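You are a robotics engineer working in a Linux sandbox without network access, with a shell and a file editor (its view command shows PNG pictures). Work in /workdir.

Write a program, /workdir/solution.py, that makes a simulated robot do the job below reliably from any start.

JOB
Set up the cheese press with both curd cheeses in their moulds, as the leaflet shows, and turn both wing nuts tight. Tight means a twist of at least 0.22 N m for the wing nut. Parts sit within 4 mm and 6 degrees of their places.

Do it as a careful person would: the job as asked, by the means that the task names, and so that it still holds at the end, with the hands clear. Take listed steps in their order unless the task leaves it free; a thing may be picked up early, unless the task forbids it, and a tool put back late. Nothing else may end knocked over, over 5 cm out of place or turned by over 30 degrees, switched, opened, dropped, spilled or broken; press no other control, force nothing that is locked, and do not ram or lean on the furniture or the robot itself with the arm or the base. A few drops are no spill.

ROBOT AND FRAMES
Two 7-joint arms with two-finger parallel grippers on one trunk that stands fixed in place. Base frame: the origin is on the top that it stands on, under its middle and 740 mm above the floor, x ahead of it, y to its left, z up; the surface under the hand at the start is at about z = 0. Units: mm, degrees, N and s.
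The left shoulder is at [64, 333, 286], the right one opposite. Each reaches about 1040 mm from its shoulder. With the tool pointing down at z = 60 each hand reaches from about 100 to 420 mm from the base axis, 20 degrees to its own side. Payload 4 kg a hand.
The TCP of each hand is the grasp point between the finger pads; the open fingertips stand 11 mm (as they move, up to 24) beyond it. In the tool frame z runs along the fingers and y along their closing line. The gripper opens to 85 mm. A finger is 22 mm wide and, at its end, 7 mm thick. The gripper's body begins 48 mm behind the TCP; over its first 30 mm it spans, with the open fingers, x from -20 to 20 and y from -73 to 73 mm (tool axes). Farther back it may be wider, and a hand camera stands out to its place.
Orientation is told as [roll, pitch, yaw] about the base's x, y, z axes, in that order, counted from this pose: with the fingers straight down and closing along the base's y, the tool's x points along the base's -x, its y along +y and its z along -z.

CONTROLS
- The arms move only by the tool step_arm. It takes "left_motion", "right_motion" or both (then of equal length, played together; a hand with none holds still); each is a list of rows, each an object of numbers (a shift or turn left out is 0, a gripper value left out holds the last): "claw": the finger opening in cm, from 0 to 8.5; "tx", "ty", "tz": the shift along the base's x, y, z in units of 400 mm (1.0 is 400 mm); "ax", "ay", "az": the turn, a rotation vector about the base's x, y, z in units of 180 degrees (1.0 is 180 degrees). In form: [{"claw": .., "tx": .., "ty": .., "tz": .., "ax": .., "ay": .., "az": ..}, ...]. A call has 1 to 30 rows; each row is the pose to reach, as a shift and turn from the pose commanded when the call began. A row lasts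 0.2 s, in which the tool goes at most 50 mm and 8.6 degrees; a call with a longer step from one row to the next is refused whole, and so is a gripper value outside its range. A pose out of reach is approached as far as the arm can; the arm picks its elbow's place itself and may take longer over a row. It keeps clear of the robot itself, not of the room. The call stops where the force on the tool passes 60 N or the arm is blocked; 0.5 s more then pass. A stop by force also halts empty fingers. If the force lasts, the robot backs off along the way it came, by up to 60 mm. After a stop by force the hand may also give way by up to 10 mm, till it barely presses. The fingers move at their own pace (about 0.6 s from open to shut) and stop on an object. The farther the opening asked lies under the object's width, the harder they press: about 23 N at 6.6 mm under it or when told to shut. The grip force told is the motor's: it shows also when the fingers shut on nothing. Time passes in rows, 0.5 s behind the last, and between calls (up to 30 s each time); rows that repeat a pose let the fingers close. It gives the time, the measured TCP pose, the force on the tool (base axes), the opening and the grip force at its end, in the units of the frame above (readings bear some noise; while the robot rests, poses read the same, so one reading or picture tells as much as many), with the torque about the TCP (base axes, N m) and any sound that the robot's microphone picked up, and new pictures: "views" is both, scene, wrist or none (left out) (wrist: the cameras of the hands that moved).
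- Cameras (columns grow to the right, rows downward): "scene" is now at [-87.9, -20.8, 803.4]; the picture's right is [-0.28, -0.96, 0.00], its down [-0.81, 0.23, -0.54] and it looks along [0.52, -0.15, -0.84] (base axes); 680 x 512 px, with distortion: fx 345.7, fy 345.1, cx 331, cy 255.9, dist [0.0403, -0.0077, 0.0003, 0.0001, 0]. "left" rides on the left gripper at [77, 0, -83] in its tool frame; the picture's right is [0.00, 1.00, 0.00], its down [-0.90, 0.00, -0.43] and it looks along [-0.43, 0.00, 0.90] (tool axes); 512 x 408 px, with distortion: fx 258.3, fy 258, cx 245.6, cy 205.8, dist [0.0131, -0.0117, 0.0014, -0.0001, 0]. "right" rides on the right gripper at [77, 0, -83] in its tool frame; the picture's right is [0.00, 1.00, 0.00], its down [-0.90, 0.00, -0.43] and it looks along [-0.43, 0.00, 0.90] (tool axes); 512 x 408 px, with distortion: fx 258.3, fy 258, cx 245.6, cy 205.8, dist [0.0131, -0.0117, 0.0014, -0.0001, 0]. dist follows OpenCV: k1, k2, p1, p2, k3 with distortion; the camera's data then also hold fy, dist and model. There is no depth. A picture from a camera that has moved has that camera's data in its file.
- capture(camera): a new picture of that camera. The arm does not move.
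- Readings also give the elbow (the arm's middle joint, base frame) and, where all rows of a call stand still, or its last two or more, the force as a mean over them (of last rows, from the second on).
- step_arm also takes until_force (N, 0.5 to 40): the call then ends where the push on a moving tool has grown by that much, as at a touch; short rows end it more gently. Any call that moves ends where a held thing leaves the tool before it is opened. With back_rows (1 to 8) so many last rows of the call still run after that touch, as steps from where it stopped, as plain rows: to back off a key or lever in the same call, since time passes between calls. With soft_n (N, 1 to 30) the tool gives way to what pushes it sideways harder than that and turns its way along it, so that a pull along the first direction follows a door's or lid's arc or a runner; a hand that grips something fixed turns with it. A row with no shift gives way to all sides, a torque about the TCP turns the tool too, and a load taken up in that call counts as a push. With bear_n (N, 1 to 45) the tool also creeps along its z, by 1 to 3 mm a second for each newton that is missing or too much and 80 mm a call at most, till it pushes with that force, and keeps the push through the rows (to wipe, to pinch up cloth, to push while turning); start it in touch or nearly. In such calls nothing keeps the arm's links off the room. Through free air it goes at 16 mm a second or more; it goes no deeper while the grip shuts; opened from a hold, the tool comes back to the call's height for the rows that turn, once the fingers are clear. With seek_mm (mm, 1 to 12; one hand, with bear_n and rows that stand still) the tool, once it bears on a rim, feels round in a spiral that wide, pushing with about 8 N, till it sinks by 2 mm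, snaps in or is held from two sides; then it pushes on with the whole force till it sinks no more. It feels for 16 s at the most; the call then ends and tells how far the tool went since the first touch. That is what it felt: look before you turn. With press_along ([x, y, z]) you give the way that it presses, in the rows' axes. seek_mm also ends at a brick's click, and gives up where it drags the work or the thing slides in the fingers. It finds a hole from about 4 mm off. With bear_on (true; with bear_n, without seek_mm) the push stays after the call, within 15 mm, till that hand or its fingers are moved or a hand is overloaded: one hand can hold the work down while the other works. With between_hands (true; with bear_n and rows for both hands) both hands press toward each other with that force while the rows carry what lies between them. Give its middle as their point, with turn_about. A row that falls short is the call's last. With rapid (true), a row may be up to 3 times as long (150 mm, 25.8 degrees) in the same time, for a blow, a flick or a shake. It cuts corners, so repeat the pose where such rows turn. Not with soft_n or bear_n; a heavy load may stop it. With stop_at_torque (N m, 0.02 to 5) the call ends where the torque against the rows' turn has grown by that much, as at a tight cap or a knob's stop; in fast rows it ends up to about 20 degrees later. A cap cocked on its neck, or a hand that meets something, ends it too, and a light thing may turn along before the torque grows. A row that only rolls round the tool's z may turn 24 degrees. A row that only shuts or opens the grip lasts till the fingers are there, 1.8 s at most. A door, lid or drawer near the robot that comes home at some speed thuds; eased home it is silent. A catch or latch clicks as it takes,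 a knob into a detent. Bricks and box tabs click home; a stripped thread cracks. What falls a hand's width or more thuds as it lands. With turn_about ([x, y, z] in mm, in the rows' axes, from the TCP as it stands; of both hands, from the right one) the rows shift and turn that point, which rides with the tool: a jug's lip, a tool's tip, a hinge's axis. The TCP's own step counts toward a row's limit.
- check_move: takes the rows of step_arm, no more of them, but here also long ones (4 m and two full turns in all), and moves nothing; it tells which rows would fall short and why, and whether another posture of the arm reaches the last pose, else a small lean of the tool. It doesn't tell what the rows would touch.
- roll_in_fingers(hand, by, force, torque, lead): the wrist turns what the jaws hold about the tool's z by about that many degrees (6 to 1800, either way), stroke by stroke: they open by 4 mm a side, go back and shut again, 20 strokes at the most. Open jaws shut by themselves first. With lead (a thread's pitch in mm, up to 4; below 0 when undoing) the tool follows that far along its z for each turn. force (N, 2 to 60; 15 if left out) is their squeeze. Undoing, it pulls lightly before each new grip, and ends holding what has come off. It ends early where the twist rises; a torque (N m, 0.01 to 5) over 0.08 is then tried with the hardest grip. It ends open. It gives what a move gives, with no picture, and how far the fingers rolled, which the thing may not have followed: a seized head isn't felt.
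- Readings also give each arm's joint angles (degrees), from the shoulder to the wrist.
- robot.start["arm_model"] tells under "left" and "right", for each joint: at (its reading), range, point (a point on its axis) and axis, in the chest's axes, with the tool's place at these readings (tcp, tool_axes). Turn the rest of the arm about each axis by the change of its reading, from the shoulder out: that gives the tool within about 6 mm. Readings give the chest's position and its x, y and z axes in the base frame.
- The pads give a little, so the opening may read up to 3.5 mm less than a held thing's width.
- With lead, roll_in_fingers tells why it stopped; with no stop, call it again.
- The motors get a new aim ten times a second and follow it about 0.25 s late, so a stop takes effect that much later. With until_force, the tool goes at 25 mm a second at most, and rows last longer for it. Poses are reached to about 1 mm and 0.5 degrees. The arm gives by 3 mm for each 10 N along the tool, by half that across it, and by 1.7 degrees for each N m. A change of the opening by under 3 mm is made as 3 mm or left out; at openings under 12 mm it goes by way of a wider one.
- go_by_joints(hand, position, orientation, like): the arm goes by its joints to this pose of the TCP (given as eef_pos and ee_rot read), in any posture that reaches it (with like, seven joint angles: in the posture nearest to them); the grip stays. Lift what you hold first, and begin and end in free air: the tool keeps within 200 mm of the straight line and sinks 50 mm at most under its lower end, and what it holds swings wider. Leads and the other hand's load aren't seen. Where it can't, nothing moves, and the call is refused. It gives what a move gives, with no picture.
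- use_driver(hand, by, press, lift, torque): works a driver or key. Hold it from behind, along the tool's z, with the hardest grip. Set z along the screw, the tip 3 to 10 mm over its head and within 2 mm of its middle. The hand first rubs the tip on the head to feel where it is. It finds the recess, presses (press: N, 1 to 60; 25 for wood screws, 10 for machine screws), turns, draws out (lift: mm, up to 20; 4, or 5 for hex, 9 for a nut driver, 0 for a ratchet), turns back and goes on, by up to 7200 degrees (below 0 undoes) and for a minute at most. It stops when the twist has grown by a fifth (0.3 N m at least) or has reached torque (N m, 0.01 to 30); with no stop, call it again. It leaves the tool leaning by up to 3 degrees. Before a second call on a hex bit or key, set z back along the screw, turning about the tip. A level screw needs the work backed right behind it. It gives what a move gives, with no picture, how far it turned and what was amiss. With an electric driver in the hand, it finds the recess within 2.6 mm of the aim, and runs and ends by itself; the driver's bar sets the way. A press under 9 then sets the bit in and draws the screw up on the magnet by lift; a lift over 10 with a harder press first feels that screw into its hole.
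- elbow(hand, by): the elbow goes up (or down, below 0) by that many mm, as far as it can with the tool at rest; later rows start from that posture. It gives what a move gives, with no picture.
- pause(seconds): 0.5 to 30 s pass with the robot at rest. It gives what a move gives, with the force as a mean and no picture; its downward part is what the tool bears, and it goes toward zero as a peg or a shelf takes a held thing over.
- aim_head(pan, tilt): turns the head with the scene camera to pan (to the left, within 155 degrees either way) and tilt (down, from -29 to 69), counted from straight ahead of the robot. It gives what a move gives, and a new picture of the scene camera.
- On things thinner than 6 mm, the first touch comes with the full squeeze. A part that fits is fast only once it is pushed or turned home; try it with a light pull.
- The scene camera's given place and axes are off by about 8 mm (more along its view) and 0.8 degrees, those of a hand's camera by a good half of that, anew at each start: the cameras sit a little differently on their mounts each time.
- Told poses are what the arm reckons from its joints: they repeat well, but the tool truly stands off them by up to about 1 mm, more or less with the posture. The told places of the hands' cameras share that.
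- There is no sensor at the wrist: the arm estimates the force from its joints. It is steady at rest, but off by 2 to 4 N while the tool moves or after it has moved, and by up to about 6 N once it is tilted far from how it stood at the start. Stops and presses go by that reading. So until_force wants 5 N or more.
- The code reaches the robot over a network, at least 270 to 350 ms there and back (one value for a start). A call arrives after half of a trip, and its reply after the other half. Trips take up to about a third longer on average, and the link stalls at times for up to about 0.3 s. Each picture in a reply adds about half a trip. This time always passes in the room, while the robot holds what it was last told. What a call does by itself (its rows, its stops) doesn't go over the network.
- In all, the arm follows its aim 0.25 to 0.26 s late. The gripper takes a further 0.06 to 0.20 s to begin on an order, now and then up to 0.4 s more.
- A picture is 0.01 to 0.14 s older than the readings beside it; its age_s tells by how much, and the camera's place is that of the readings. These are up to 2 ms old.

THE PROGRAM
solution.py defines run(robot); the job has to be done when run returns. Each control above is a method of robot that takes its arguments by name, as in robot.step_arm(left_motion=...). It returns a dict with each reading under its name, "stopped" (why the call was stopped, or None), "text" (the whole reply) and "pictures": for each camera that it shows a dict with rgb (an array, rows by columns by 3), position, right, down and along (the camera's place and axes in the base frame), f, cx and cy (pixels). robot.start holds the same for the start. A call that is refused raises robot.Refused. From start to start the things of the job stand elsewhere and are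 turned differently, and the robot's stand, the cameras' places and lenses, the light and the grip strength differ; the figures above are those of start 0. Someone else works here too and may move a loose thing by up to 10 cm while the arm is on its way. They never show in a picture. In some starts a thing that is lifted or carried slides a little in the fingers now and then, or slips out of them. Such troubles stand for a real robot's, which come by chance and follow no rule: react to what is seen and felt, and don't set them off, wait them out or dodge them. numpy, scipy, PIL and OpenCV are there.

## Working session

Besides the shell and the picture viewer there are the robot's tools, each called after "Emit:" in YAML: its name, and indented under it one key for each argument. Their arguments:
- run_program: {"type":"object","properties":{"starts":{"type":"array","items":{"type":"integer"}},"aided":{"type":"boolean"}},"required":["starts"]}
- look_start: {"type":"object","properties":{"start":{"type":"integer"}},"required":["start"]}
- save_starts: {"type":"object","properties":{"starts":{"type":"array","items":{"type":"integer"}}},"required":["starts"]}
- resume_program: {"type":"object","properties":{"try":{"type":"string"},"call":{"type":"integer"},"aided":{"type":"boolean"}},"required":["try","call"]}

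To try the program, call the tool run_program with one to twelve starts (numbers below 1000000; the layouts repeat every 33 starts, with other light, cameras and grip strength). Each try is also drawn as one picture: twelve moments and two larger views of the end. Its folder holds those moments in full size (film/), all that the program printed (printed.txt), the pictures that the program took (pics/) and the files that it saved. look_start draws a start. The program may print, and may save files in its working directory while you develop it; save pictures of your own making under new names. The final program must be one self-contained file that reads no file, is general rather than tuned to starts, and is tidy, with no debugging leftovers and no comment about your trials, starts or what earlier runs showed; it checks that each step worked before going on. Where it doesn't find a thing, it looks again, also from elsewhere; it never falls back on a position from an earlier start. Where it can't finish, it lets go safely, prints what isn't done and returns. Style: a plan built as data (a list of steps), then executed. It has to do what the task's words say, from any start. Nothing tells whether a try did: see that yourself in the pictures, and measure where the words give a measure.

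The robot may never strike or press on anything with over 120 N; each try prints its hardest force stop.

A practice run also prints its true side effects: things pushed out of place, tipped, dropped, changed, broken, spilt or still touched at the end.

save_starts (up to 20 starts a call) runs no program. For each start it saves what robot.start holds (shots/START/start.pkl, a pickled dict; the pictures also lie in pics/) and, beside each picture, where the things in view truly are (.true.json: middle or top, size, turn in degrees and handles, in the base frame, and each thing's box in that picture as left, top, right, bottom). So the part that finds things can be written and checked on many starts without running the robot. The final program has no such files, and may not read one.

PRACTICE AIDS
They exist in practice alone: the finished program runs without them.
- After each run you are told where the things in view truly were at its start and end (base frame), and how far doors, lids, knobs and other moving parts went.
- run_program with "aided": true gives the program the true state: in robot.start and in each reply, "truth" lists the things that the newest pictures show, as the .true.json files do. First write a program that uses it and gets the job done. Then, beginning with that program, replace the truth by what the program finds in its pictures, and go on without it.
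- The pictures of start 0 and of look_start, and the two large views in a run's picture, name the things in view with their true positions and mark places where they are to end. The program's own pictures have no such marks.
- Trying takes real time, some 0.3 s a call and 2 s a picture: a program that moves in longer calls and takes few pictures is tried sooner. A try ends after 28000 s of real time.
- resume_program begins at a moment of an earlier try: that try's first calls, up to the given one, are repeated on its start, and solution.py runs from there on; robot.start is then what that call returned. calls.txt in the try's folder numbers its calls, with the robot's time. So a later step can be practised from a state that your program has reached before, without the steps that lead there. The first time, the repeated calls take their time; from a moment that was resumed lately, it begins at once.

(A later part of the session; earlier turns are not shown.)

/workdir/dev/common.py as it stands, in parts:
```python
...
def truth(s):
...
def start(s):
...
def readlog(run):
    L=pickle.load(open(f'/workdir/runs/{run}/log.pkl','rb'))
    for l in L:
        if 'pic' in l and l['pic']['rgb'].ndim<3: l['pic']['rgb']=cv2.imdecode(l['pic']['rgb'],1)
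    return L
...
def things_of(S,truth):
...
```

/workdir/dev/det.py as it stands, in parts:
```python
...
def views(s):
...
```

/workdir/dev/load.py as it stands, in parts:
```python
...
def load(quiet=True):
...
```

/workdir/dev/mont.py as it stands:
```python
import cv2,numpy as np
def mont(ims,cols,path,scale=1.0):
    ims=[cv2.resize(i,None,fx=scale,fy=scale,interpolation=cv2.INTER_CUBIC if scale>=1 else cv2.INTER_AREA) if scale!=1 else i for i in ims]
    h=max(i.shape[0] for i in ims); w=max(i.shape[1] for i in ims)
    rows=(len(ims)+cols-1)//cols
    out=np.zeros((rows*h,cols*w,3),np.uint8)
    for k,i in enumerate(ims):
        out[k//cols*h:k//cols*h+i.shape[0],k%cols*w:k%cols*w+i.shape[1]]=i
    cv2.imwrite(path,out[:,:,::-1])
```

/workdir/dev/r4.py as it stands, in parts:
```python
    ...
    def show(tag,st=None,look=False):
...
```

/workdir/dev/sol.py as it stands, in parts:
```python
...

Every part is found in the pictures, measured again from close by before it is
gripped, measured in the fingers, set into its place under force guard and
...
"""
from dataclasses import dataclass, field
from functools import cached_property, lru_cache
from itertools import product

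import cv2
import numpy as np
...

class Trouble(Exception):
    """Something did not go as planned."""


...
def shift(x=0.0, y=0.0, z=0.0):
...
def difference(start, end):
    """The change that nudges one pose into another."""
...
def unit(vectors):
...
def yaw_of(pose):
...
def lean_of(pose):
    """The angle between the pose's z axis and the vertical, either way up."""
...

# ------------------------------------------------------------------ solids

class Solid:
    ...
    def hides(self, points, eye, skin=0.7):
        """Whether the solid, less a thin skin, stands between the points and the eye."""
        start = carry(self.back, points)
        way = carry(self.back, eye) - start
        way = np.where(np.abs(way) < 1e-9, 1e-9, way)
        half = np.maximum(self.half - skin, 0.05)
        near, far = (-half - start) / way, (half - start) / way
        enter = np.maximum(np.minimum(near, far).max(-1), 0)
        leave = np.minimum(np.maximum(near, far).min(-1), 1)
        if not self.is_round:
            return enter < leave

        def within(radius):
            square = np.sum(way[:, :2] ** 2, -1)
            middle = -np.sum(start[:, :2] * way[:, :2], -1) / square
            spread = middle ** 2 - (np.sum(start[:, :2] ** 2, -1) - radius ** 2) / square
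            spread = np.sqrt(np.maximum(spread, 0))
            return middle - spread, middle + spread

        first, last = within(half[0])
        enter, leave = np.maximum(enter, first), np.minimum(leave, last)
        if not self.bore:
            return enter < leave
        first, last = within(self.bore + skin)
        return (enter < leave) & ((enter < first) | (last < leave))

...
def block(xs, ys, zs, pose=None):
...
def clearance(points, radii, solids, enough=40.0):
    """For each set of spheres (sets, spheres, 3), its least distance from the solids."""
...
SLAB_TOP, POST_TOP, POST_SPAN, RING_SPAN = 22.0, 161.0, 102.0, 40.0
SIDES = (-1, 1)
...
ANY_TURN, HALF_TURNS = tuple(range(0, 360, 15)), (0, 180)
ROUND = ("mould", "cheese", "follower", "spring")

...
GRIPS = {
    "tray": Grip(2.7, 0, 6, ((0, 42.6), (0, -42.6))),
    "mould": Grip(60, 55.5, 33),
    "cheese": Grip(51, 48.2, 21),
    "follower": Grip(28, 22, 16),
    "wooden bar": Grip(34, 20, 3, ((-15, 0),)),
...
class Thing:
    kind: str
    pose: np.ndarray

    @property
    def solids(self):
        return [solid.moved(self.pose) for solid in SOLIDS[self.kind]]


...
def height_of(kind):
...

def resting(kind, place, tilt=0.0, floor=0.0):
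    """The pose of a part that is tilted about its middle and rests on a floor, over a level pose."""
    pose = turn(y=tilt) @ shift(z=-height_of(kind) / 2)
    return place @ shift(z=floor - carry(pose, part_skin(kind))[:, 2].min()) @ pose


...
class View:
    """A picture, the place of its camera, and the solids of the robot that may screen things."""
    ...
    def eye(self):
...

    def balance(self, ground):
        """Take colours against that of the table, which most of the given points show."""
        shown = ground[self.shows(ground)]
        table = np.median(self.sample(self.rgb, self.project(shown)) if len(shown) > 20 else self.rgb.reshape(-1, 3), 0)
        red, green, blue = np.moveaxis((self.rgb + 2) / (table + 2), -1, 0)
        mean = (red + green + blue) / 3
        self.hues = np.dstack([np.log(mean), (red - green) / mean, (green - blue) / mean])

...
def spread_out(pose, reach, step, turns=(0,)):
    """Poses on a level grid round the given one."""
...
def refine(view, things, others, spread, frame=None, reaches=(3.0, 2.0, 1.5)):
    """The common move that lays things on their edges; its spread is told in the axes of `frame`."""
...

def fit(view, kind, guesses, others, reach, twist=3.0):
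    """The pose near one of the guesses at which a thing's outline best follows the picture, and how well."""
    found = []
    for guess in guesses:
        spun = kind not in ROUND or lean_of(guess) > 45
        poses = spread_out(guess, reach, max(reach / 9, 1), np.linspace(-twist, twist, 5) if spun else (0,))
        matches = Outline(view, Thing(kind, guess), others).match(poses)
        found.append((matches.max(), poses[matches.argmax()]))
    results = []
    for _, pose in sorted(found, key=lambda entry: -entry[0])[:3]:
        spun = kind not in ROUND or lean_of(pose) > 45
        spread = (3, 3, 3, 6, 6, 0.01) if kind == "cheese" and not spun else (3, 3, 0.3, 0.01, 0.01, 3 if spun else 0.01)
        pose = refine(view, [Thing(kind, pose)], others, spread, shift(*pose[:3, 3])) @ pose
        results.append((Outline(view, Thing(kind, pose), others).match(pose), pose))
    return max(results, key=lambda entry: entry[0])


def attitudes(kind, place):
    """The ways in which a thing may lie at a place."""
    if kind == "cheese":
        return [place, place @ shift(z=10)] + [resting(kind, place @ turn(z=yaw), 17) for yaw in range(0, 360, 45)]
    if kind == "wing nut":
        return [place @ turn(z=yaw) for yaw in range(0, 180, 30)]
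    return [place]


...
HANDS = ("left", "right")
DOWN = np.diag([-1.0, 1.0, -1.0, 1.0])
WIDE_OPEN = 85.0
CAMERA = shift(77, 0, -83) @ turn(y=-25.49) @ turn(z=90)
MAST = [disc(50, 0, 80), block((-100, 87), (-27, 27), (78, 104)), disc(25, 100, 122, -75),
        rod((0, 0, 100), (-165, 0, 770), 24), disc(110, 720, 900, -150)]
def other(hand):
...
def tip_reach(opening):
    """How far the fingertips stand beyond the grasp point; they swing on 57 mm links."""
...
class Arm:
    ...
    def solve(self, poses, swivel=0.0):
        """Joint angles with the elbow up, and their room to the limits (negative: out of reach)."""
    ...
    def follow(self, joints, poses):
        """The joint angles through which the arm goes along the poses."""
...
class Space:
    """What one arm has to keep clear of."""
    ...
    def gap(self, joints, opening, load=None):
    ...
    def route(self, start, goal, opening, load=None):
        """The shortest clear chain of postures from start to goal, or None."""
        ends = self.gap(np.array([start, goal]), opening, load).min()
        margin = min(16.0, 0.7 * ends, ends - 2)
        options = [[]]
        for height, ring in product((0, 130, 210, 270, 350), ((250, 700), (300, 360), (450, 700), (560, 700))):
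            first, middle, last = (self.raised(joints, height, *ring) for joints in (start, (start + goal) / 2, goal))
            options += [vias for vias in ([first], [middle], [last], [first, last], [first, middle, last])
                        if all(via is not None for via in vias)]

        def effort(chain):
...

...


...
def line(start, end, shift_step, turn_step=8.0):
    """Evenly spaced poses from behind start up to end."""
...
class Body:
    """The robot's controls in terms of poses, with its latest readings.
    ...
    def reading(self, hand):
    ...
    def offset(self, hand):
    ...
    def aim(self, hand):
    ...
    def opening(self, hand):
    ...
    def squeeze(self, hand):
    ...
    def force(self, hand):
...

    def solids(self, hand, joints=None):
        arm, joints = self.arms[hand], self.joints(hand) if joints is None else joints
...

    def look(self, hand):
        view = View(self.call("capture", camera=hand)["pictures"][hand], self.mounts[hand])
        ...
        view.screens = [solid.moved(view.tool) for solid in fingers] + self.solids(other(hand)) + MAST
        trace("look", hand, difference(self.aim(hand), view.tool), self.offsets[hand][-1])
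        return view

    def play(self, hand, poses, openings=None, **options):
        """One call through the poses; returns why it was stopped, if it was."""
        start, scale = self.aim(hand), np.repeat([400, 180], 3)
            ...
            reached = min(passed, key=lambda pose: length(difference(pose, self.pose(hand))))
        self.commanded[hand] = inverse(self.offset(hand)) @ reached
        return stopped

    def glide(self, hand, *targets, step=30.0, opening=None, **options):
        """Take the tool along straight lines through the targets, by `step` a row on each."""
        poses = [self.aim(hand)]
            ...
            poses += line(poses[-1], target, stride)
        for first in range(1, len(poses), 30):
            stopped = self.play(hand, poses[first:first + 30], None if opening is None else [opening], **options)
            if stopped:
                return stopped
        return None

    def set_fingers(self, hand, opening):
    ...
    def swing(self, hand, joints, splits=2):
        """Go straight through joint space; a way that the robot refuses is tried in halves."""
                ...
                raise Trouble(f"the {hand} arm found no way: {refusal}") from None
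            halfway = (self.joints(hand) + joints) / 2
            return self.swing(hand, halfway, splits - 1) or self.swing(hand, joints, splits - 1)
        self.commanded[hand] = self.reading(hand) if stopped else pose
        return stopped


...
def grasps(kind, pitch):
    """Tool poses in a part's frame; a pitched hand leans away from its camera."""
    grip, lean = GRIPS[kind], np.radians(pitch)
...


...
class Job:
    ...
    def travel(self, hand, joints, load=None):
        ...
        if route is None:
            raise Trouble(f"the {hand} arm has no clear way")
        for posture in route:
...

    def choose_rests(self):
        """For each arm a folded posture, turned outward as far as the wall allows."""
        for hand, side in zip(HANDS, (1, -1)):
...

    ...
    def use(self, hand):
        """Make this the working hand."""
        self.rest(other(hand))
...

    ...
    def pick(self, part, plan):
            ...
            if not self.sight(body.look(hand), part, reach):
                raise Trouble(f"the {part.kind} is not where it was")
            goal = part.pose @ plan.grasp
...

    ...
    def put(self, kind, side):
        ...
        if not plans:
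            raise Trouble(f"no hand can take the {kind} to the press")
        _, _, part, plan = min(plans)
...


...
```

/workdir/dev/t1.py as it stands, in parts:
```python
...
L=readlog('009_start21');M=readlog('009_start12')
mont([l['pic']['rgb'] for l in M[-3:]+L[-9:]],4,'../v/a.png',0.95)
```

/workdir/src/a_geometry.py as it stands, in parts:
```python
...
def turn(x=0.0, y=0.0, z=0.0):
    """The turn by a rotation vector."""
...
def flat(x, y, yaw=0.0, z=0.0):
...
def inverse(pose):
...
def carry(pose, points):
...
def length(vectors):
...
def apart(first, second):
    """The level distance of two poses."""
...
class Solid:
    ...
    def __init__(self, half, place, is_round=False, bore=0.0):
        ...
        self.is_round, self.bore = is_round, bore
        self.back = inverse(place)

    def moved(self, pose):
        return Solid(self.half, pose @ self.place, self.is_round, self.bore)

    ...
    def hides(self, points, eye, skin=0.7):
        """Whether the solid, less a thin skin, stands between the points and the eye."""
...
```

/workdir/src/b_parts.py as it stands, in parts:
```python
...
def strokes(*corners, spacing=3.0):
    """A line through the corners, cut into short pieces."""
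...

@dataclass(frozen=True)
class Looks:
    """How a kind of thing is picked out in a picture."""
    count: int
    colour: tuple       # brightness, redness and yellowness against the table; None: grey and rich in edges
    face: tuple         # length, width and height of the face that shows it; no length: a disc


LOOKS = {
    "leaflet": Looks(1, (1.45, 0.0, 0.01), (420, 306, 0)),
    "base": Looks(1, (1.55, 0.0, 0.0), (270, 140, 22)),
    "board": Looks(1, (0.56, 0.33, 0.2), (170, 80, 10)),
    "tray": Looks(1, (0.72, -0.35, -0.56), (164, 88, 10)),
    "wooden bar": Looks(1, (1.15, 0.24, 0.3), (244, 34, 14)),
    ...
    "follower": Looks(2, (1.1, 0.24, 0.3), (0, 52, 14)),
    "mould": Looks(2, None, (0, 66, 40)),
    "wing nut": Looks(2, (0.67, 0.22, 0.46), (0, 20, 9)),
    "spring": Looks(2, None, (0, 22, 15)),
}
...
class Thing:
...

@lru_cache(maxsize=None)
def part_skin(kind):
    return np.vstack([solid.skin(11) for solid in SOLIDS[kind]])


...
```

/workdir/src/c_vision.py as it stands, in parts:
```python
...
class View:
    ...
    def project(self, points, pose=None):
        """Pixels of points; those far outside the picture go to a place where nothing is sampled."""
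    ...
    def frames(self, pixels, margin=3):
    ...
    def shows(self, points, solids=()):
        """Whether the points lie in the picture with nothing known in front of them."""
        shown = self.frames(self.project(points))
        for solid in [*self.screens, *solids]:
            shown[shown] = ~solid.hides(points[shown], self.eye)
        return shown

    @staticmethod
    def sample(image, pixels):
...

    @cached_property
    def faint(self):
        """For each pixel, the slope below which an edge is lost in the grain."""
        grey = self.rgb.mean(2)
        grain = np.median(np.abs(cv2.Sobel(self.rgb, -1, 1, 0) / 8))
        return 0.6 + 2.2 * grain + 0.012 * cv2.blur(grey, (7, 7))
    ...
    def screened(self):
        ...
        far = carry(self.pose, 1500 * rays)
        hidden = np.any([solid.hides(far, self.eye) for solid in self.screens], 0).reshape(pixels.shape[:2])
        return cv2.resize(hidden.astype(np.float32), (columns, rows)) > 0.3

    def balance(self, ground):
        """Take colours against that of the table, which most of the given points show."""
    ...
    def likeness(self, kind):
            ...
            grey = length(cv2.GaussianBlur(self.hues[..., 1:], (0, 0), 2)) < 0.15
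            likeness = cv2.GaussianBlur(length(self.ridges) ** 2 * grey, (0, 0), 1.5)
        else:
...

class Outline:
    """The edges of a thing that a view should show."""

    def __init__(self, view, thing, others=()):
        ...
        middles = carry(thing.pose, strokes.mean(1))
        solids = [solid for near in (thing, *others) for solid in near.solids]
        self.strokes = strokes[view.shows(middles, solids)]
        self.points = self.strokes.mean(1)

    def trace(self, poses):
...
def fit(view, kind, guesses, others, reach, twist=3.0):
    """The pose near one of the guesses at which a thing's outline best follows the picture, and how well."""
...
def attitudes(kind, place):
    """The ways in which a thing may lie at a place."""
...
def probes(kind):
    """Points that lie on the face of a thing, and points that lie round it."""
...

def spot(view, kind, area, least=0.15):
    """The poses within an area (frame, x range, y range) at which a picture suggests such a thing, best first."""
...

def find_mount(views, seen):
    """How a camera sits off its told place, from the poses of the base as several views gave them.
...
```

```bash
cd /workdir; python3 - <<'E'
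s=open('src/c_vision.py').read()
s=s.replace('''        shown = self.frames(self.project(points))
        for solid in [*self.screens, *solids]:
            shown[shown] = ~solid.hides(points[shown], self.eye)
        return shown
''','''        return self.frames(self.project(points)) & ~self.hidden(points, [*self.screens, *solids])

    def hidden(self, points, solids):
        hidden = np.zeros(len(points), bool)
        if solids and len(points):
            middle = points.mean(0)
            centres = np.array([solid.place[:3, 3] for solid in solids])
            way = np.linspace(self.eye, middle, 30)
            slack = length(centres[:, None] - way).min(1) - length(points - middle).max() - length(way[1] - way[0])
            for solid, spare in zip(solids, slack):
                if spare < solid.girth:
                    hidden |= solid.hides(points, self.eye)
        return hidden
''')
s=s.replace('''        hidden = np.any([solid.hides(far, self.eye) for solid in self.screens], 0).reshape(pixels.shape[:2])
''','''        hidden = self.hidden(far, self.screens).reshape(pixels.shape[:2])
''')
s=s.replace('''        solids = [solid for near in (thing, *others) for solid in near.solids]
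        self.strokes = strokes[view.shows(middles, solids)]
        self.points = self.strokes.mean(1)
''','''        facing = ~view.hidden(middles, thing.solids)
        self.strokes = strokes[facing & view.shows(middles, solids_of(others))]
        self.points = self.strokes.mean(1)
        self.share = len(self.points) / max(facing.sum(), 1)
''')
i=s.index('def spot('); j=s.index('def find_mount(')
s=s[:i]+'''def spot(view, kind, places, known):
    """The places at which a picture suggests such a thing, with how strongly it does."""
    long, wide, height = LOOKS[kind].face
    places = places[view.frames(view.project(places + (0, 0, height)))]
    places = places[~view.hidden(places + (0, 0, 2), known)]
    if not len(places):
        return []
    likeness, turns = view.likeness(kind), np.arange(-180, 1, 6) if long else [0]
    inside, outside = probes(kind)
    scores = np.array([[view.sample(likeness, view.project(places[:, None] + carry(turn(z=yaw), points))).mean(1)
                        for points in (inside, outside)] for yaw in turns])
    scores = scores[:, 0] - scores[:, 1]
    best, spots = scores.max(0), []
    while best.max() > 0.17 and len(spots) < 10:
        index = best.argmax()
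        spots.append((best[index], kind, flat(*places[index, :2], turns[scores[:, index].argmax()])))
        best[length(places - places[index]) < 15 + 0.15 * max(long, 4 * wide)] = 0
    return spots


def find(view, kinds, known, area):
    """The things of these kinds that a picture shows in an area, besides the known ones."""
    def cover(kind, things):
        return solids_of(thing for thing in things if (kind, thing.kind) != ("cheese", "board"))

    spots, found = [], []
    for kind in kinds:
        long, wide, _ = LOOKS[kind].face
        spots += spot(view, kind, area.grid(2.5 + np.sqrt(max(long, wide) * wide) / 18), cover(kind, known))
    for score, kind, place in sorted(spots, key=lambda entry: (entry[1] == "spring", -entry[0])):
        if not view.hidden(place[None, :3, 3] + (0, 0, 2), cover(kind, found))[0]:
            reach, twist = 9 + LOOKS[kind].face[1] / 12, 12 if kind == "wing nut" else 5
            match, pose = fit(view, kind, attitudes(kind, place), known + found, reach, twist)
            thing = Thing(kind, pose)
            SC.append((score,match,Outline(view, thing, known + found).share,thing))
            if match > LOOKS[kind].match and Outline(view, thing, known + found).share > 0.5:
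                found.append(thing)
    return found
SC=[]

@dataclass
class Area:
    """A rectangle on the table."""
    frame: np.ndarray
    xs: tuple
    ys: tuple

    def grid(self, step):
        xs, ys = np.meshgrid(np.arange(*self.xs, step), np.arange(*self.ys, step))
        return carry(self.frame, np.c_[xs.ravel(), ys.ravel(), np.zeros(xs.size)])


'''+s[j:]
open('src/c_vision.py','w').write(s)
s=open('src/a_geometry.py').read()
s=s.replace("self.back = inverse(place)","self.girth = np.linalg.norm(self.half)").replace("    def moved(self, pose):","    @cached_property\n    def back(self):\n        return inverse(self.place)\n\n    def moved(self, pose):")
open('src/a_geometry.py','w').write(s)
s=open('src/b_parts.py').read()
s=s.replace('''    face: tuple         # length, width and height of the face that shows it; no length: a disc
''','''    face: tuple         # length, width and height of the face that shows it; no length: a disc
    match: float = 0.42  # the least agreement of its outline with the picture
''').replace("(420, 306, 0)),\n    \"base\"","(420, 306, 0), 0.55),\n    \"base\"").replace("(270, 140, 22))","(270, 140, 22), 0.5)").replace("(0, 20, 9))","(0, 20, 9), 0.28)").replace("(0, 22, 15))","(0, 22, 15), 0.25)")
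s=s.replace('''

@lru_cache(maxsize=None)
def part_skin''','''

def solids_of(things):
    return [solid for thing in things for solid in thing.solids]


@lru_cache(maxsize=None)
def part_skin''')
open('src/b_parts.py','w').write(s)
E
cat > dev/t2.py <<'E'
from det import *
out=[]
for s in range(int(sys.argv[1]),33,2):
    T=things_of(S,truth(s)); leaf=[t for t in T if t.kind=='leaflet'][0]; base=[t for t in T if t.kind=='base'][0]
    area=S.Area(leaf.pose,(-640,640),(-600,110))
    for c,v in views(s).items():
        if c=='scene': continue
        v.balance(area.grid(40)); S.SC.clear()
        known=[S.Thing(t.kind,S.fit(v,t.kind,[t.pose],[],14)[1]) for t in (leaf,base)]
        F=S.find(v,list(S.LOOKS)[2:],known,area); hit=set()
        for sc,m,sh,th in S.SC:
            q=th.pose; mine=[t for t in T if t.kind==th.kind and S.apart(q,t.pose)<22]
            if th in F: hit|=set(mine)
            near=min(T,key=lambda t:S.apart(q,t.pose))
            out.append((s,c,th.kind,bool(mine),sc,m,S.length(q[:3,3]-v.eye),near.kind if S.apart(q,near.pose)<130 else '',v.project(q[:3,3][None])[0],th in F,sh))
        for t in T:
            if t not in hit and t not in (leaf,base) and v.shows(S.carry(t.pose,S.part_skin(t.kind)),S.solids_of(known)).mean()>0.9: out.append((s,c,t.kind,'miss',0,0,S.length(t.pose[:3,3]-v.eye),'',v.project(t.pose[:3,3][None])[0],False,0))
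pickle.dump(out,open(f'/tmp/det{sys.argv[1]}.pkl','wb'))
E
cat > dev/t4.py <<'E'
import pickle,numpy as np
np.set_printoptions(precision=2,suppress=True,linewidth=200)
out=sum((pickle.load(open(f'/tmp/det{i}.pkl','rb')) for i in (0,1)),[])
for kind in dict.fromkeys(o[2] for o in out):
    t=np.array([o[4:7] for o in out if o[2]==kind and o[3]==True and o[9]]); f=[o for o in out if o[2]==kind and o[3]==False and o[9]]
    print(kind,len(t),'spot',np.percentile(t[:,0],[0,10,50]),'match',np.percentile(t[:,1],[0,10,50]),'miss',[(o[0],o[1][0],int(o[6])) for o in out if o[2]==kind and o[3]=='miss'])
    print('    phantoms',len(f),[(o[0],o[1][0],round(float(o[4]),2),round(float(o[5]),2),o[7]) for o in sorted(f,key=lambda o:-o[5]*o[4])[:6]])
E
cd dev; time (python3 t2.py 0 & python3 t2.py 1; wait); python3 t4.py
```

```text
cheese 44 spot [0.5  0.64 0.92] match [0.49 0.63 0.78] miss []
    phantoms 0 []
wooden bar 22 spot [0.48 0.68 0.81] match [0.66 0.71 0.76] miss []
    phantoms 7 [(19, 'l', 0.65, 0.49, 'wooden bar'), (29, 'r', 0.51, 0.61, 'wooden bar'), (21, 'r', 0.35, 0.51, 'wooden bar'), (13, 'r', 0.37, 0.45, 'wooden bar'), (4, 'r', 0.25, 0.5, 'spring'), (32, 'r', 0.25, 0.5, 'red bar')]
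red bar 26 spot [0.27 0.38 0.68] match [0.54 0.65 0.72] miss []
    phantoms 5 [(31, 'r', 0.59, 0.69, 'red bar'), (5, 'r', 0.63, 0.58, 'red bar'), (27, 'l', 0.41, 0.53, 'red bar'), (23, 'r', 0.44, 0.46, 'red bar'), (19, 'l', 0.39, 0.5, 'red bar')]
wing nut 66 spot [0.21 0.38 0.69] match [0.31 0.38 0.5 ] miss [(26, 'l', 503), (23, 'l', 604)]
    phantoms 5 [(25, 'r', 0.56, 0.33, 'wing nut'), (27, 'l', 0.5, 0.35, 'cheese'), (2, 'r', 0.35, 0.39, 'follower'), (23, 'l', 0.36, 0.28, 'wooden bar'), (28, 'l', 0.26, 0.39, 'board')]
board 19 spot [0.24 0.4  0.65] match [0.51 0.59 0.72] miss []
    phantoms 1 [(22, 'r', 0.2, 0.49, 'board')]
mould 68 spot [0.18 0.27 0.38] match [0.55 0.65 0.74] miss [(24, 'l', 432)]
    phantoms 1 [(14, 'r', 0.19, 0.42, 'cheese')]
spring 32 spot [0.36 0.38 0.47] match [0.29 0.32 0.42] miss [(16, 'r', 539), (15, 'r', 469), (19, 'l', 427), (25, 'r', 407)]
    phantoms 62 [(5, 'l', 0.37, 0.55, 'wing nut'), (6, 'l', 0.34, 0.48, 'wing nut'), (13, 'r', 0.49, 0.31, ''), (17, 'l', 0.44, 0.34, 'wing nut'), (9, 'r', 0.46, 0.31, ''), (2, 'l', 0.44, 0.32, '')]
follower 58 spot [0.32 0.54 0.83] match [0.44 0.51 0.62] miss [(11, 'l', 477), (23, 'l', 639)]
    phantoms 1 [(2, 'r', 0.51, 0.48, 'follower')]
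tray 23 spot [0.29 0.44 0.65] match [0.49 0.54 0.7 ] miss [(2, 'r', 601)]
    phantoms 2 [(2, 'r', 0.49, 0.72, 'tray'), (17, 'l', 0.27, 0.5, 'tray')]
real	2m45.597s
user	5m11.512s
sys	0m8.005s
```

```bash
cd /workdir/dev; cat > t5.py <<'E'
from common import *
from mont import mont
out=sum((pickle.load(open(f'/tmp/det{i}.pkl','rb')) for i in (0,1)),[])
def crop(o,r=24):
    im=start(o[0])['pictures'][o[1]]['rgb']; im=cv2.copyMakeBorder(im,99,99,99,99,cv2.BORDER_CONSTANT); x,y=(o[8]+99).astype(int)
    c=cv2.resize(im[y-r:y+r,x-r:x+r],(120,120),interpolation=cv2.INTER_CUBIC); c=(255*(c/max(np.percentile(c,99.9),60)).clip(0,1)).astype(np.uint8)
    cv2.putText(c,f'{o[2][:3]} {o[4]:.2f} {o[5]:.2f}',(2,10),0,0.38,(0,255,0)); cv2.putText(c,f'{o[0]}{o[1][0]} {o[6]:.0f}',(2,116),0,0.38,(255,255,0)); return c
f=sorted([o for o in out if o[2]=='spring' and o[3]==False and o[9]],key=lambda o:-o[4]*o[5])[:24]
t=sorted([o for o in out if o[2]=='spring' and o[3]==True and o[9]],key=lambda o:o[6])[::3][:8]+[o for o in out if o[2]=='spring' and o[3]=='miss']
g=[o for o in out if o[2]!='spring' and o[3]==False and o[9]]
mont([crop(o) for o in f+t]+[crop(o,24 if o[2]=='wing nut' else 80) for o in g],12,'../v/a.png')
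E
python3 t5.py
```

```text
(no output)
```

View /workdir/v/a.png

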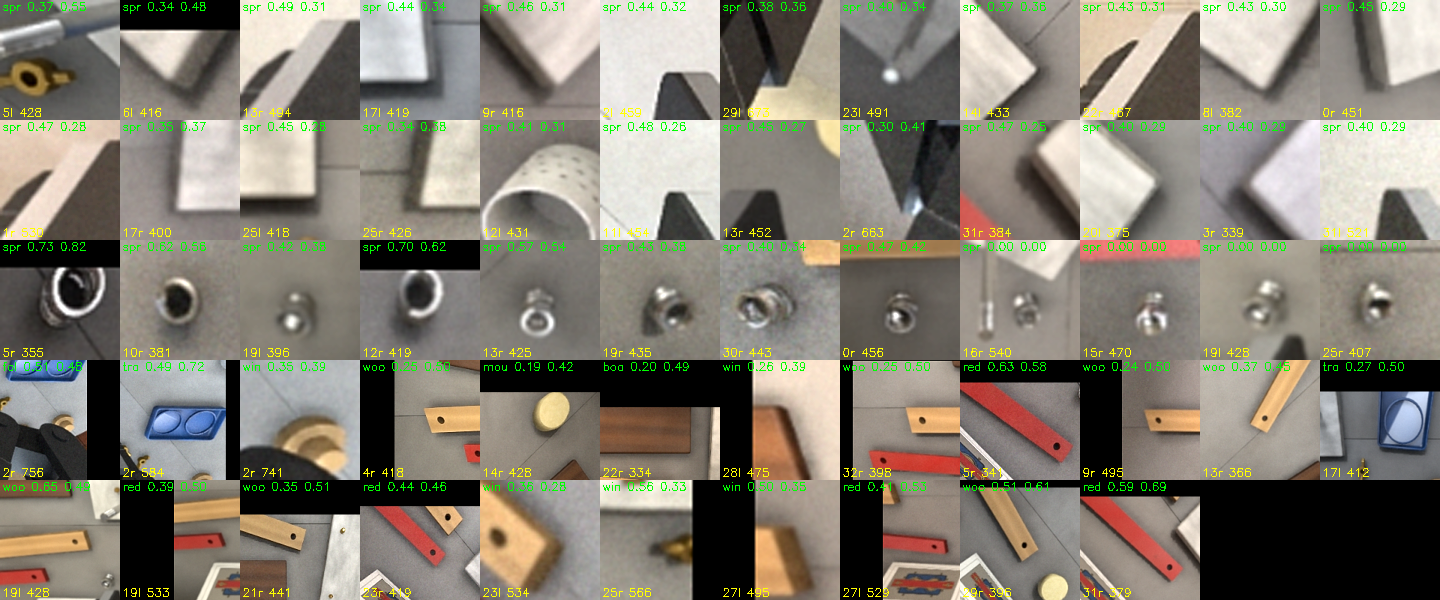

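```bash
cd /workdir; python3 - <<'E'
s=open('src/c_vision.py').read()
i=s.index('    @cached_property\n    def screened'); j=s.index('    def balance(')
s=s[:i]+'''    def clear_of(self, solids):
        """For each pixel, 1 where it is well clear of these solids and of the robot, else 0."""
        rows, columns = self.rgb.shape[:2]
        pixels = np.mgrid[2:rows:4, 2:columns:4][::-1].transpose(1, 2, 0)
        rays = np.c_[((pixels - self.centre) / self.focal).reshape(-1, 2), np.ones(pixels[..., 0].size)]
        rays /= 1 + self.distortion[0] * np.sum(rays[:, :2] ** 2, 1)[:, None] * (1, 1, 0)
        hidden = self.hidden(carry(self.pose, 1500 * rays), self.screens + solids).reshape(pixels.shape[:2])
        return (cv2.resize(ndimage.binary_dilation(hidden).astype(np.float32), (columns, rows)) < 0.5).astype(np.float32)

'''+s[j:]
i=s.index('            likeness = cv2.GaussianBlur(length(self.ridges)'); j=s.index('\n\nclass Outline')
s=s[:i]+'''            return cv2.GaussianBlur(length(self.ridges) ** 2 * grey, (0, 0), 1.5)
        leeway = 0.055 + 0.22 * length(np.array(colour[1:]))
        spread = np.array([0.4 if leeway > 0.08 else 0.3, leeway, leeway])
        return np.exp(-0.5 * length((self.hues - (np.log(colour[0]), *colour[1:])) / spread) ** 2)
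'''+s[j:]
i=s.index('def spot('); j=s.index('SC=[]')
s=s[:i]+'''def spot(view, kind, area, clear):
    """The places at which the clear part of a picture suggests such a thing, with how strongly it does."""
    long, wide, height = LOOKS[kind].face
    places = area.grid(2.5 + np.sqrt(max(long, wide) * wide) / 18)
    places = places[view.frames(view.project(places + (0, 0, height)))]
    if not len(places):
        return []
    sheet = np.dstack([view.likeness(kind) * clear, clear]).astype(np.float32)
    turns, rims = np.arange(-180, 1, 6) if long else [0], probes(kind)
    means = np.array([[view.sample(sheet, view.project(places[:, None] + carry(turn(z=yaw), rim))).mean(1)
                       for rim in rims] for yaw in turns])
    likeness, share = means[..., 0] / (means[..., 1] + 0.05), means[..., 1]
    scores = (likeness[:, 0] - likeness[:, 1]) * (share[:, 0] > 0.45) * (share[:, 1] > 0.3)
    best, spots = scores.max(0), []
    while best.max() > LOOKS[kind].hint and len(spots) < 6:
        index = best.argmax()
        spots.append((best[index], kind, flat(*places[index, :2], turns[scores[:, index].argmax()])))
        best[length(places - places[index]) < 15 + 0.15 * max(long, 4 * wide)] = 0
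    return spots


def find(view, kinds, known, area):
    """The things of these kinds that a picture shows in an area, besides the known ones; the plain ones first."""
    def cover(kinds, things):
        return solids_of(thing for thing in things if thing.kind != "board" or "cheese" not in kinds)

    found = []
    for group in ([kind for kind in group if kind in kinds] for group in SEARCH_ORDER):
        clear = view.clear_of(cover(group, known + found)) if group else None
        spots = [entry for kind in group for entry in spot(view, kind, area, clear)]
        for score, kind, place in sorted(spots, key=lambda entry: -entry[0]):
            if not view.hidden(place[None, :3, 3] + (0, 0, 2), cover([kind], known + found))[0]:
                reach, twist = 9 + LOOKS[kind].face[1] / 12, 12 if kind == "wing nut" else 5
                match, pose = fit(view, kind, attitudes(kind, place), known + found, reach, twist)
                thing = Thing(kind, pose)
                share = Outline(view, thing, known + found).share
                SC.append((score,match,share,thing))
                if match > LOOKS[kind].match and share > (0.5 if kind == "leaflet" else 0.7):
                    found.append(thing)
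    return found
'''+s[j:]
open('src/c_vision.py','w').write(s)
s=open('src/b_parts.py').read()
s=s.replace('''    match: float = 0.42  # the least agreement of its outline with the picture
''','''    hint: float = 0.25  # the least likeness of that face over its surroundings
    match: float = 0.45  # the least agreement of its outline with the picture
''').replace("(420, 306, 0), 0.55)","(420, 306, 0), 0.2, 0.55)").replace("(270, 140, 22), 0.5)","(270, 140, 22), 0.25, 0.5)").replace("(0, 20, 9), 0.28)","(0, 20, 9), 0.25, 0.28)").replace("(0, 22, 15), 0.25)","(0, 22, 15), 0.28, 0.22)").replace("(0, 66, 40))","(0, 66, 40), 0.13, 0.5)")
s=s.replace('''

@dataclass(frozen=True)
class Grip:''','''SEARCH_ORDER = (("leaflet",), ("base",), ("board", "tray", "wooden bar", "red bar", "cheese", "follower"),
                ("mould", "wing nut"), ("spring",))


@dataclass(frozen=True)
class Grip:''')
open('src/b_parts.py','w').write(s)
E
cd dev; time (python3 t2.py 0 & python3 t2.py 1; wait); python3 t4.py; python3 t5.py
```

```text
cheese 39 spot [0.47 0.75 0.88] match [0.59 0.65 0.79] miss []
    phantoms 0 []
wooden bar 19 spot [0.7  0.74 0.82] match [0.66 0.7  0.74] miss []
    phantoms 3 [(13, 'r', 0.6, 0.63, 'wooden bar'), (19, 'l', 0.68, 0.53, 'wooden bar'), (0, 'l', 0.59, 0.55, 'wooden bar')]
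red bar 23 spot [0.26 0.47 0.72] match [0.66 0.68 0.76] miss []
    phantoms 4 [(31, 'r', 0.6, 0.69, 'red bar'), (5, 'r', 0.57, 0.56, 'red bar'), (13, 'l', 0.59, 0.47, 'red bar'), (4, 'r', 0.47, 0.47, 'red bar')]
board 17 spot [0.33 0.52 0.67] match [0.51 0.58 0.71] miss []
    phantoms 0 []
wing nut 61 spot [0.31 0.44 0.65] match [0.31 0.38 0.5 ] miss [(26, 'l', 503), (23, 'l', 604)]
    phantoms 2 [(2, 'r', 0.39, 0.34, 'follower'), (23, 'l', 0.34, 0.28, 'wooden bar')]
mould 68 spot [0.18 0.27 0.36] match [0.59 0.66 0.74] miss [(24, 'l', 432)]
    phantoms 0 []
spring 31 spot [0.36 0.38 0.45] match [0.22 0.32 0.42] miss [(16, 'r', 539), (5, 'r', 352), (13, 'r', 496), (19, 'l', 427)]
    phantoms 55 [(2, 'l', 0.59, 0.33, ''), (20, 'l', 0.46, 0.38, 'leaflet'), (22, 'r', 0.51, 0.33, 'red bar'), (26, 'r', 0.47, 0.34, 'wing nut'), (3, 'l', 0.49, 0.32, 'mould'), (11, 'l', 0.59, 0.26, '')]
follower 53 spot [0.31 0.58 0.8 ] match [0.47 0.51 0.62] miss [(11, 'l', 477), (23, 'l', 639), (31, 'l', 524)]
    phantoms 0 []
tray 22 spot [0.32 0.43 0.63] match [0.49 0.54 0.7 ] miss [(2, 'r', 601)]
    phantoms 1 [(2, 'r', 0.47, 0.72, 'tray')]
real	3m10.160s
user	6m4.952s
sys	0m7.907s
```

View /workdir/v/a.png

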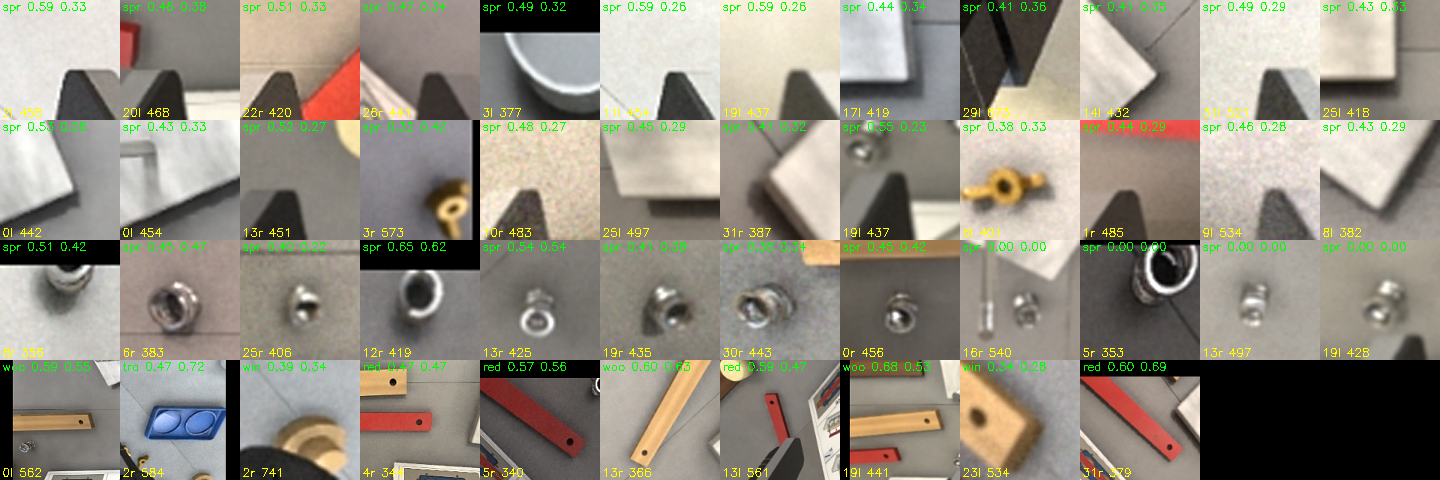

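```bash
cd /workdir; grep -hE "seated|closed|inserted" runs/009_start21/trace.txt | cut -c1-150; grep -hE " press | held " runs/009_start21/trace.txt | grep -v truly | cut -c1-110 | awk '{print $2,$3,$4,$5}' | tr '\n' ';'
```

```text
48 closed 2.80 18.10 [-0.3 -0.3 -0.1]
66 inserted tray stopped in row 18 (r [ 0.17  0.56  1.81  0.04 -0.12 -0.01] [ 0.2 -1.2  2.2]
71 seated tray 0.75 [ 0.21  0.46  0.31 -0.06 -0.03  0.03]
84 closed 59.60 21.60 [ 0.  -0.1  0. ]
101 inserted mould stopped in row 18 (r [ 0.23 -0.03  0.61  0.09 -0.27 -0.12] [-0.3 -0.7  1.6]
107 seated mould 0.74 [ 0.74  0.06  0.33 -0.09 -0.05  0.  ]
120 closed 59.60 20.60 [ 0.1  0.  -0.1]
137 inserted mould stopped in row 19 (r [ 0.06 -0.26  0.3   0.17 -0.12 -0.11] [ 0.3 -0.2  0.1]
142 seated mould 0.75 [ 0.43 -0.12  0.01  0.01 -0.29 -0.  ]
158 closed 48.40 0.10 [ 0.3 -0.3 -0.4]
185 inserted cheese None [-0.23 -0.25  0.24  0.18 -0.07 -0.15] [-0.1  0.9  1.4]
190 seated cheese 0.52 [ 1.69 -0.53  0.26 -0.01 -0.02 -0.  ]
203 closed 50.40 4.20 [0.  0.2 0.1]
219 inserted cheese None [-0.14 -0.07 -0.14 -0.04 -0.01  0.14] [-1.   0.6  1. ]
224 seated cheese 0.87 [ 0.36  0.55  1.51  0.1   0.19 -0.  ]
236 closed 27.60 20.90 [0.1 0.3 0. ]
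251 inserted follower None [-0.11  0.06 -4.24  0.08  0.06 -0.01] [ 1.6 -0.1 -0.4]
256 seated follower 0.53 [ 1.44 -1.15 -0.05  0.02  0.01  0.  ]
309 closed 27.60 20.80 [ 0.2 -0.1  0.1]
326 inserted follower None [ 0.32 -0.74  0.53 -0.1  -0.2  -0.17] [-0.7 -0.5  6.2]
331 seated follower 0.64 [-0.04 -0.42  1.    0.05 -0.2  -0.  ]
344 closed 34.00 21.80 [ 0.3  0.6 -0.2]
365 inserted wooden bar None [ 0.92 -0.67 -0.63  0.08  0.18  0.17] [0.5 0.2 5.5]
373 seated wooden bar 0.61 [-0.85 -0.39  0.6  -0.19  0.13  0.6 ]
394 closed 20.40 22.00 [-0.2 -0.6 -0.8]
410 inserted spring None [-0.18  0.24 -4.6   0.16  0.1   0.16] [1.1 0.6 0.6]
416 seated spring 0.40 [ 0.87 -0.07  0.    0.01  0.02  0.  ]
429 closed 20.40 21.80 [-0.2  0.1  0.1]
446 inserted spring stopped in row 28 (r [-0.35 -0.37  0.21  0.04  0.11 -0.1 ] [-1.  -0.2  1.4]
452 seated spring 0.34 [ 0.85 -0.06 -0.07 -0.01  0.04 -0.  ]
464 closed 28.00 21.70 [-0.1  0.9 -0.3]
480 inserted red bar stopped in row 21 (r [0.16 0.33 2.46 0.02 0.16 0.16] [-1.9 -0.6  0.2]
486 seated red bar 0.68 [-0.18 -0.44  0.33 -0.22  0.11  0.69]
507 closed 18.00 21.60 [0.2 0.  0.4]
519 inserted wing nut None [-0.08  0.05 -6.67 -0.05  0.12  0.11] [-1.2  0.1  2.2]
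held tray 0.74 [;press 0.55 [ 375.56;held tray 0.73 [;press 0.82 [ 375.66;held tray 0.70 [;held mould 0.57 [;press 0.63 [ 375.84;held mould 0.58 [;press 0.80 [ 375.88;held mould 0.57 [-0.;held mould 0.65 [;press 0.69 [ 375.45;held mould 0.61 [;press 0.81 [ 375.55;held mould 0.60 [;held cheese 0.40 [;press 0.84 [ 376.28;held cheese 0.40 [;press 0.81 [ 376.33;held cheese 0.66 [-5.77;held cheese 0.63 [-0.44;press 0.55 [ 376.33;held cheese 0.64 [-0.12;press 0.76 [ 376.51;held cheese 0.64 [;held follower 0.42 [-0.41;press 0.69 [ 376.73;held follower 0.52 [0.06;press 0.76 [ 376.82;held follower 0.46 [;held follower 0.49 [-1.86;press 0.66 [ 375.32;held follower 0.42 [-0.23;press 0.74 [ 375.57;held follower 0.43 [;held wooden bar 0.69;held wooden bar 0.56;press 0.66 [ 374.64;held wooden bar 0.58;held spring 0.55 [;held spring 0.55 [-2.57;press 0.87 [ 376.72;held spring 0.56 [0.95;held spring 0.53 [-1.05;held spring 0.54 [-0.44;press 0.84 [ 376.53;held spring 0.55 [-1.62;held red bar 0.76;held red bar 0.79;press 0.68 [ 376.64;held red bar 0.77;held wing nut 0.49;held wing nut 0.39;press 0.81 [ 375.05;held wing nut 0.42;
```

```bash
cd /workdir; cp src/g_job.py dev/g_job_old.txt; python3 - <<'E'
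s=open('src/c_vision.py').read()
s=s.replace('''    def balance(self, ground):
        """Take colours against that of the table, which most of the given points show."""
        shown = ground[self.shows(ground)]
''','''    def balance(self, ground, solids=()):
        """Take colours against that of the table, which most of the given points show."""
        shown = ground[self.shows(ground, solids)]
''')
s=s.replace('''        return (cv2.resize(ndimage.binary_dilation(hidden).astype(np.float32), (columns, rows)) < 0.5).astype(np.float32)
''','''        return cv2.resize(ndimage.binary_dilation(hidden, iterations=2).astype(np.float32), (columns, rows)) < 0.5
''').replace('"""For each pixel, 1 where it is well clear of these solids and of the robot, else 0."""','"""For each pixel, whether it is well clear of these solids and of the robot."""')
i=s.index('def fit('); j=s.index('def attitudes(')
s=s[:i]+'''def fit(view, kind, guesses, others, reach, twist=3.0):
    """How well a thing's outline can follow the picture near one of the guesses, and its pose then."""
    def spun(pose):
        return kind not in ROUND or lean_of(pose) > 45

    def best_of(guess, poses):
        matches = Outline(view, Thing(kind, guess), others).match(poses)
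        return matches.max(), poses[matches.argmax()]

    def polished(pose):
        spread = (3, 3, 0.3, 0.01, 0.01, 3 if spun(pose) else 0.01)
        if kind == "cheese" and not spun(pose):
            spread = (3, 3, 3, 6, 6, 0.01)
        return refine(view, [Thing(kind, pose)], others, spread, shift(*pose[:3, 3])) @ pose

    found = [best_of(guess, spread_out(guess, reach, max(reach / 9, 1), np.linspace(-twist, twist, 5) if spun(guess) else [0]))
             for guess in guesses]
    poses = [polished(pose) for _, pose in sorted(found, key=first, reverse=True)[:3]]
    if kind in BARS:
        poses.append(polished(best_of(poses[0], poses[0] @ [shift(x) for x in np.arange(-100, 101, 1.25)])[1]))
    return max((best_of(pose, pose[None]) for pose in poses), key=first)


'''+s[j:]
s=s.replace("sorted(spots, key=lambda entry: -entry[0])","sorted(spots, key=first, reverse=True)")
s=s.replace('''                thing = Thing(kind, pose)
                share = Outline(view, thing, known + found).share
                SC.append((score,match,share,thing))
''','''                thing = Thing(kind, pose, length(pose[:3, 3] - view.eye))
                share = Outline(view, thing, known + found).share
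                trace("    candidate", kind, pose[:3, 3], score, match, share)
''').replace('SC=[]\n','\n')
i=s.index('@dataclass\nclass Area'); j=s.index('def find_mount(')
area=s[i:j]; s=s[:i]+s[j:]
open('src/c_vision.py','w').write(s)
g=open('src/a_geometry.py').read().rstrip('\n')+'\n'
g=g.replace('''# ------------------------------------------------------------------ solids''',area+'''# ------------------------------------------------------------------ solids''')
g=g.replace("from itertools import product\n","from itertools import product\nfrom operator import itemgetter\n").replace("from dataclasses import dataclass, field","from dataclasses import dataclass")
g=g.replace('''

class Trouble(''','''
first = itemgetter(0)


class Trouble(''')
g=g.replace("        first, last = within(half[0])\n        enter, leave = np.maximum(enter, first), np.minimum(leave, last)","        front, rear = within(half[0])\n        enter, leave = np.maximum(enter, front), np.minimum(leave, rear)")
g=g.replace("        first, last = within(self.bore + skin)\n        return (enter < leave) & ((enter < first) | (last < leave))","        front, rear = within(self.bore + skin)\n        return (enter < leave) & ((enter < front) | (rear < leave))")
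open('src/a_geometry.py','w').write(g)
s=open('src/b_parts.py').read()
s=s.replace('ROUND = ("mould", "cheese", "follower", "spring")','ROUND, BARS = ("mould", "cheese", "follower", "spring"), ("wooden bar", "red bar")')
s=s.replace("    kind: str\n    pose: np.ndarray\n","    kind: str\n    pose: np.ndarray\n    range: float = np.inf   # from how far it was last measured\n")
s=s.replace("Grip(51, 48.2, 21)","Grip(51, 48.5, 21)")
open('src/b_parts.py','w').write(s)
s=open('src/e_motion.py').read()
s=s.replace("first, middle, last = (self.raised","early, middle, late = (self.raised").replace("([first], [middle], [last], [first, last], [first, middle, last])","([early], [middle], [late], [early, late], [early, middle, late])")
s=s.replace('''        for first in range(1, len(poses), 30):
            stopped = self.play(hand, poses[first:first + 30], None if opening is None else [opening], **options)
            if stopped:
                return stopped
        return None
''','''        for row in range(1, len(poses), 30):
            stopped = self.play(hand, poses[row:row + 30], None if opening is None else [opening], **options)
            if stopped:
                return stopped
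        return None
''')
s=s.replace('''        self.commanded[hand] = inverse(self.offset(hand)) @ reached
        return stopped
''','''        self.commanded[hand] = inverse(self.offset(hand)) @ reached
        if stopped and not options:
            raise Trouble(f"the {hand} arm was stopped: {stopped}")
        return stopped
''').replace('"""One call through the poses; returns why it was stopped, if it was."""','"""One call through the poses; a guarded one returns why it was stopped, if it was."""')
s=s.replace('''            halfway = (self.joints(hand) + joints) / 2
            return self.swing(hand, halfway, splits - 1) or self.swing(hand, joints, splits - 1)
        self.commanded[hand] = self.reading(hand) if stopped else pose
        return stopped
''','''            self.swing(hand, (self.joints(hand) + joints) / 2, splits - 1)
            self.swing(hand, joints, splits - 1)
            return
        self.commanded[hand] = self.reading(hand) if stopped else pose
        if stopped:
            raise Trouble(f"the {hand} arm was stopped: {stopped}")
''')
s=s.replace('''    def solids(self, hand, joints=None):''','''    def twist(self, hand):
        """The torque against a clockwise turn of a hand that points down."""
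        return self.readings[hand + "_moment"][2]

    def solids(self, hand, joints=None):''')
s=s.replace('''    def look(self, hand):''','''    def overview(self):
        view = View(self.call("capture", camera="scene")["pictures"]["scene"])
        view.screens = self.solids("left") + self.solids("right") + MAST[:3]
        return view

    def look(self, hand):''')
s=s.replace('''        trace("look", hand, difference(self.aim(hand), view.tool), self.offsets[hand][-1])\n''','')
open('src/e_motion.py','w').write(s)
E
cat > src/f_scene.py <<'E'


# ------------------------------------------------------------------ what is known of the table

@dataclass(frozen=True)
class Seat:
    """Where a kind of part belongs in the press."""
    host: str           # the part that guides it there
    span: float         # its distance from the middle of the press
    height: float       # of its foot over the table
    entry: float        # the height at which its foot meets the guide
    look: tuple         # from where it is lined up: aside of the seat and over the entry


SEATS = {
    "tray": Seat("base", 0, 24, 34, (0, 55)),
    "mould": Seat("tray", RING_SPAN, 28, 42, (0, 45)),
    "cheese": Seat("mould", RING_SPAN, 32, 76, (0, 45)),
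    "follower": Seat("mould", RING_SPAN, 66, 76, (0, 45)),
    "wooden bar": Seat("base", 0, 93.5, POST_TOP, (55, 12)),
    "spring": Seat("base", POST_SPAN, 109.5, POST_TOP, (20, 12)),
    "red bar": Seat("base", 0, 133.5, POST_TOP, (50, 12)),
    "wing nut": Seat("base", POST_SPAN, 153.5, POST_TOP, (18, 12)),
}
NUT_HOME, THREAD_PITCH = 146.0, 1.25


class Scene:
    """The things on the table: those that lie loose and those of the press, by kind and side."""

    def __init__(self):
        self.loose, self.press, self.walls = [], {}, []
        self.area = Area(np.eye(4), (50, 1000), (-700, 700))
        self.ground = Area(np.eye(4), (50, 600), (-350, 350)).grid(40)
        self.lost = {}

    @property
    def base(self):
        return self.press["base", 0]

    def things(self, *without):
        return [thing for thing in (*self.press.values(), *self.loose) if thing not in without]

    def loose_ones(self, kind):
        return [thing for thing in self.loose if thing.kind == kind]

    def host(self, kind, side):
        return self.press.get((SEATS[kind].host, side)) or self.press[SEATS[kind].host, 0]

    def seat(self, kind, side):
        seat, host = SEATS[kind], self.host(kind, side)
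        pose = host.pose if host.kind == "mould" else host.pose @ shift(side * seat.span)
        return flat(*pose[:2, 3], yaw_of(pose), seat.height)

    def set_leaflet(self, leaflet):
        """The leaflet stands before the wall, and everything else lies in front of it or beside it."""
        self.walls = [block((-1000, 1000), (120, 300), (0, 900), leaflet.pose)]
        self.area = Area(leaflet.pose, (-650, 650), (-640, 120))
        self.ground = self.area.grid(40)

    def move_press(self, move):
        for part in self.press.values():
            part.pose = move @ part.pose

    def lose(self, thing):
        self.loose.remove(thing)
        self.lost[thing.kind] = thing.pose[:3, 3]

    def overlook(self, view):
        """Find the leaflet and the base in a picture of the whole table; tells whether both are known."""
        view.balance(self.ground)
        if not self.loose:
            self.loose = find(view, ["leaflet"], [], self.area)[:1]
        if self.loose:
            self.set_leaflet(self.loose[0])
            self.press = {("base", 0): base for base in find(view, ["base"], self.loose, self.area)[:1]}
        return bool(self.press)

    def sight(self, view, thing, reach):
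        """Measure a loose thing afresh; tells whether it is about where it was thought to be."""
        guesses = [thing.pose]
        if thing.kind == "cheese" and thing.range > 250:
            guesses += attitudes(thing.kind, shift(*centre_of(thing)[:2]))
        match, pose = fit(view, thing.kind, guesses, self.things(thing), reach, 12 if thing.kind == "wing nut" else 3)
        trace("  sight", thing.kind, match, difference(thing.pose, pose)[:3], lean_of(pose))
        if match < 0.85 * LOOKS[thing.kind].match:
            return False
        thing.pose, thing.range = pose, length(pose[:3, 3] - view.eye)
        return True

    def survey(self, view, held=None):
        """Check the loose things that a picture shows well, and seek in it those that are missing."""
        view.balance(self.ground, solids_of(self.things()))
        for thing in list(self.loose):
            distance = length(thing.pose[:3, 3] - view.eye)
            if distance < max(0.9 * thing.range, 300) and Outline(view, thing, self.things(thing)).share > 0.6:
                if thing.kind == "leaflet":
                    self.sight(view, thing, 24)
                    self.set_leaflet(thing)
                elif not self.sight(view, thing, 9):
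                    self.lose(thing)
        self.loose += find(view, self.missing(held), self.things(), self.area)

    def missing(self, held=None):
        kinds = [thing.kind for thing in self.things() + [held] if thing]
        return [kind for kind, looks in LOOKS.items() if kinds.count(kind) < looks.count]

    def sight_press(self, view, host=None):
        """Measure the press, then the part that is to guide the next one; tells whether it is there."""
        base, others = self.base, self.things(self.base)
        outline, moves = Outline(view, base, others), []
        poses = spread_out(base.pose, 7, 1, (-1, 0, 1))
        for start in (base.pose, poses[outline.match(poses).argmax()]):
            pose = refine(view, [Thing("base", start)], others, (2, 2, 0.5, 0.02, 0.02, 1)) @ start
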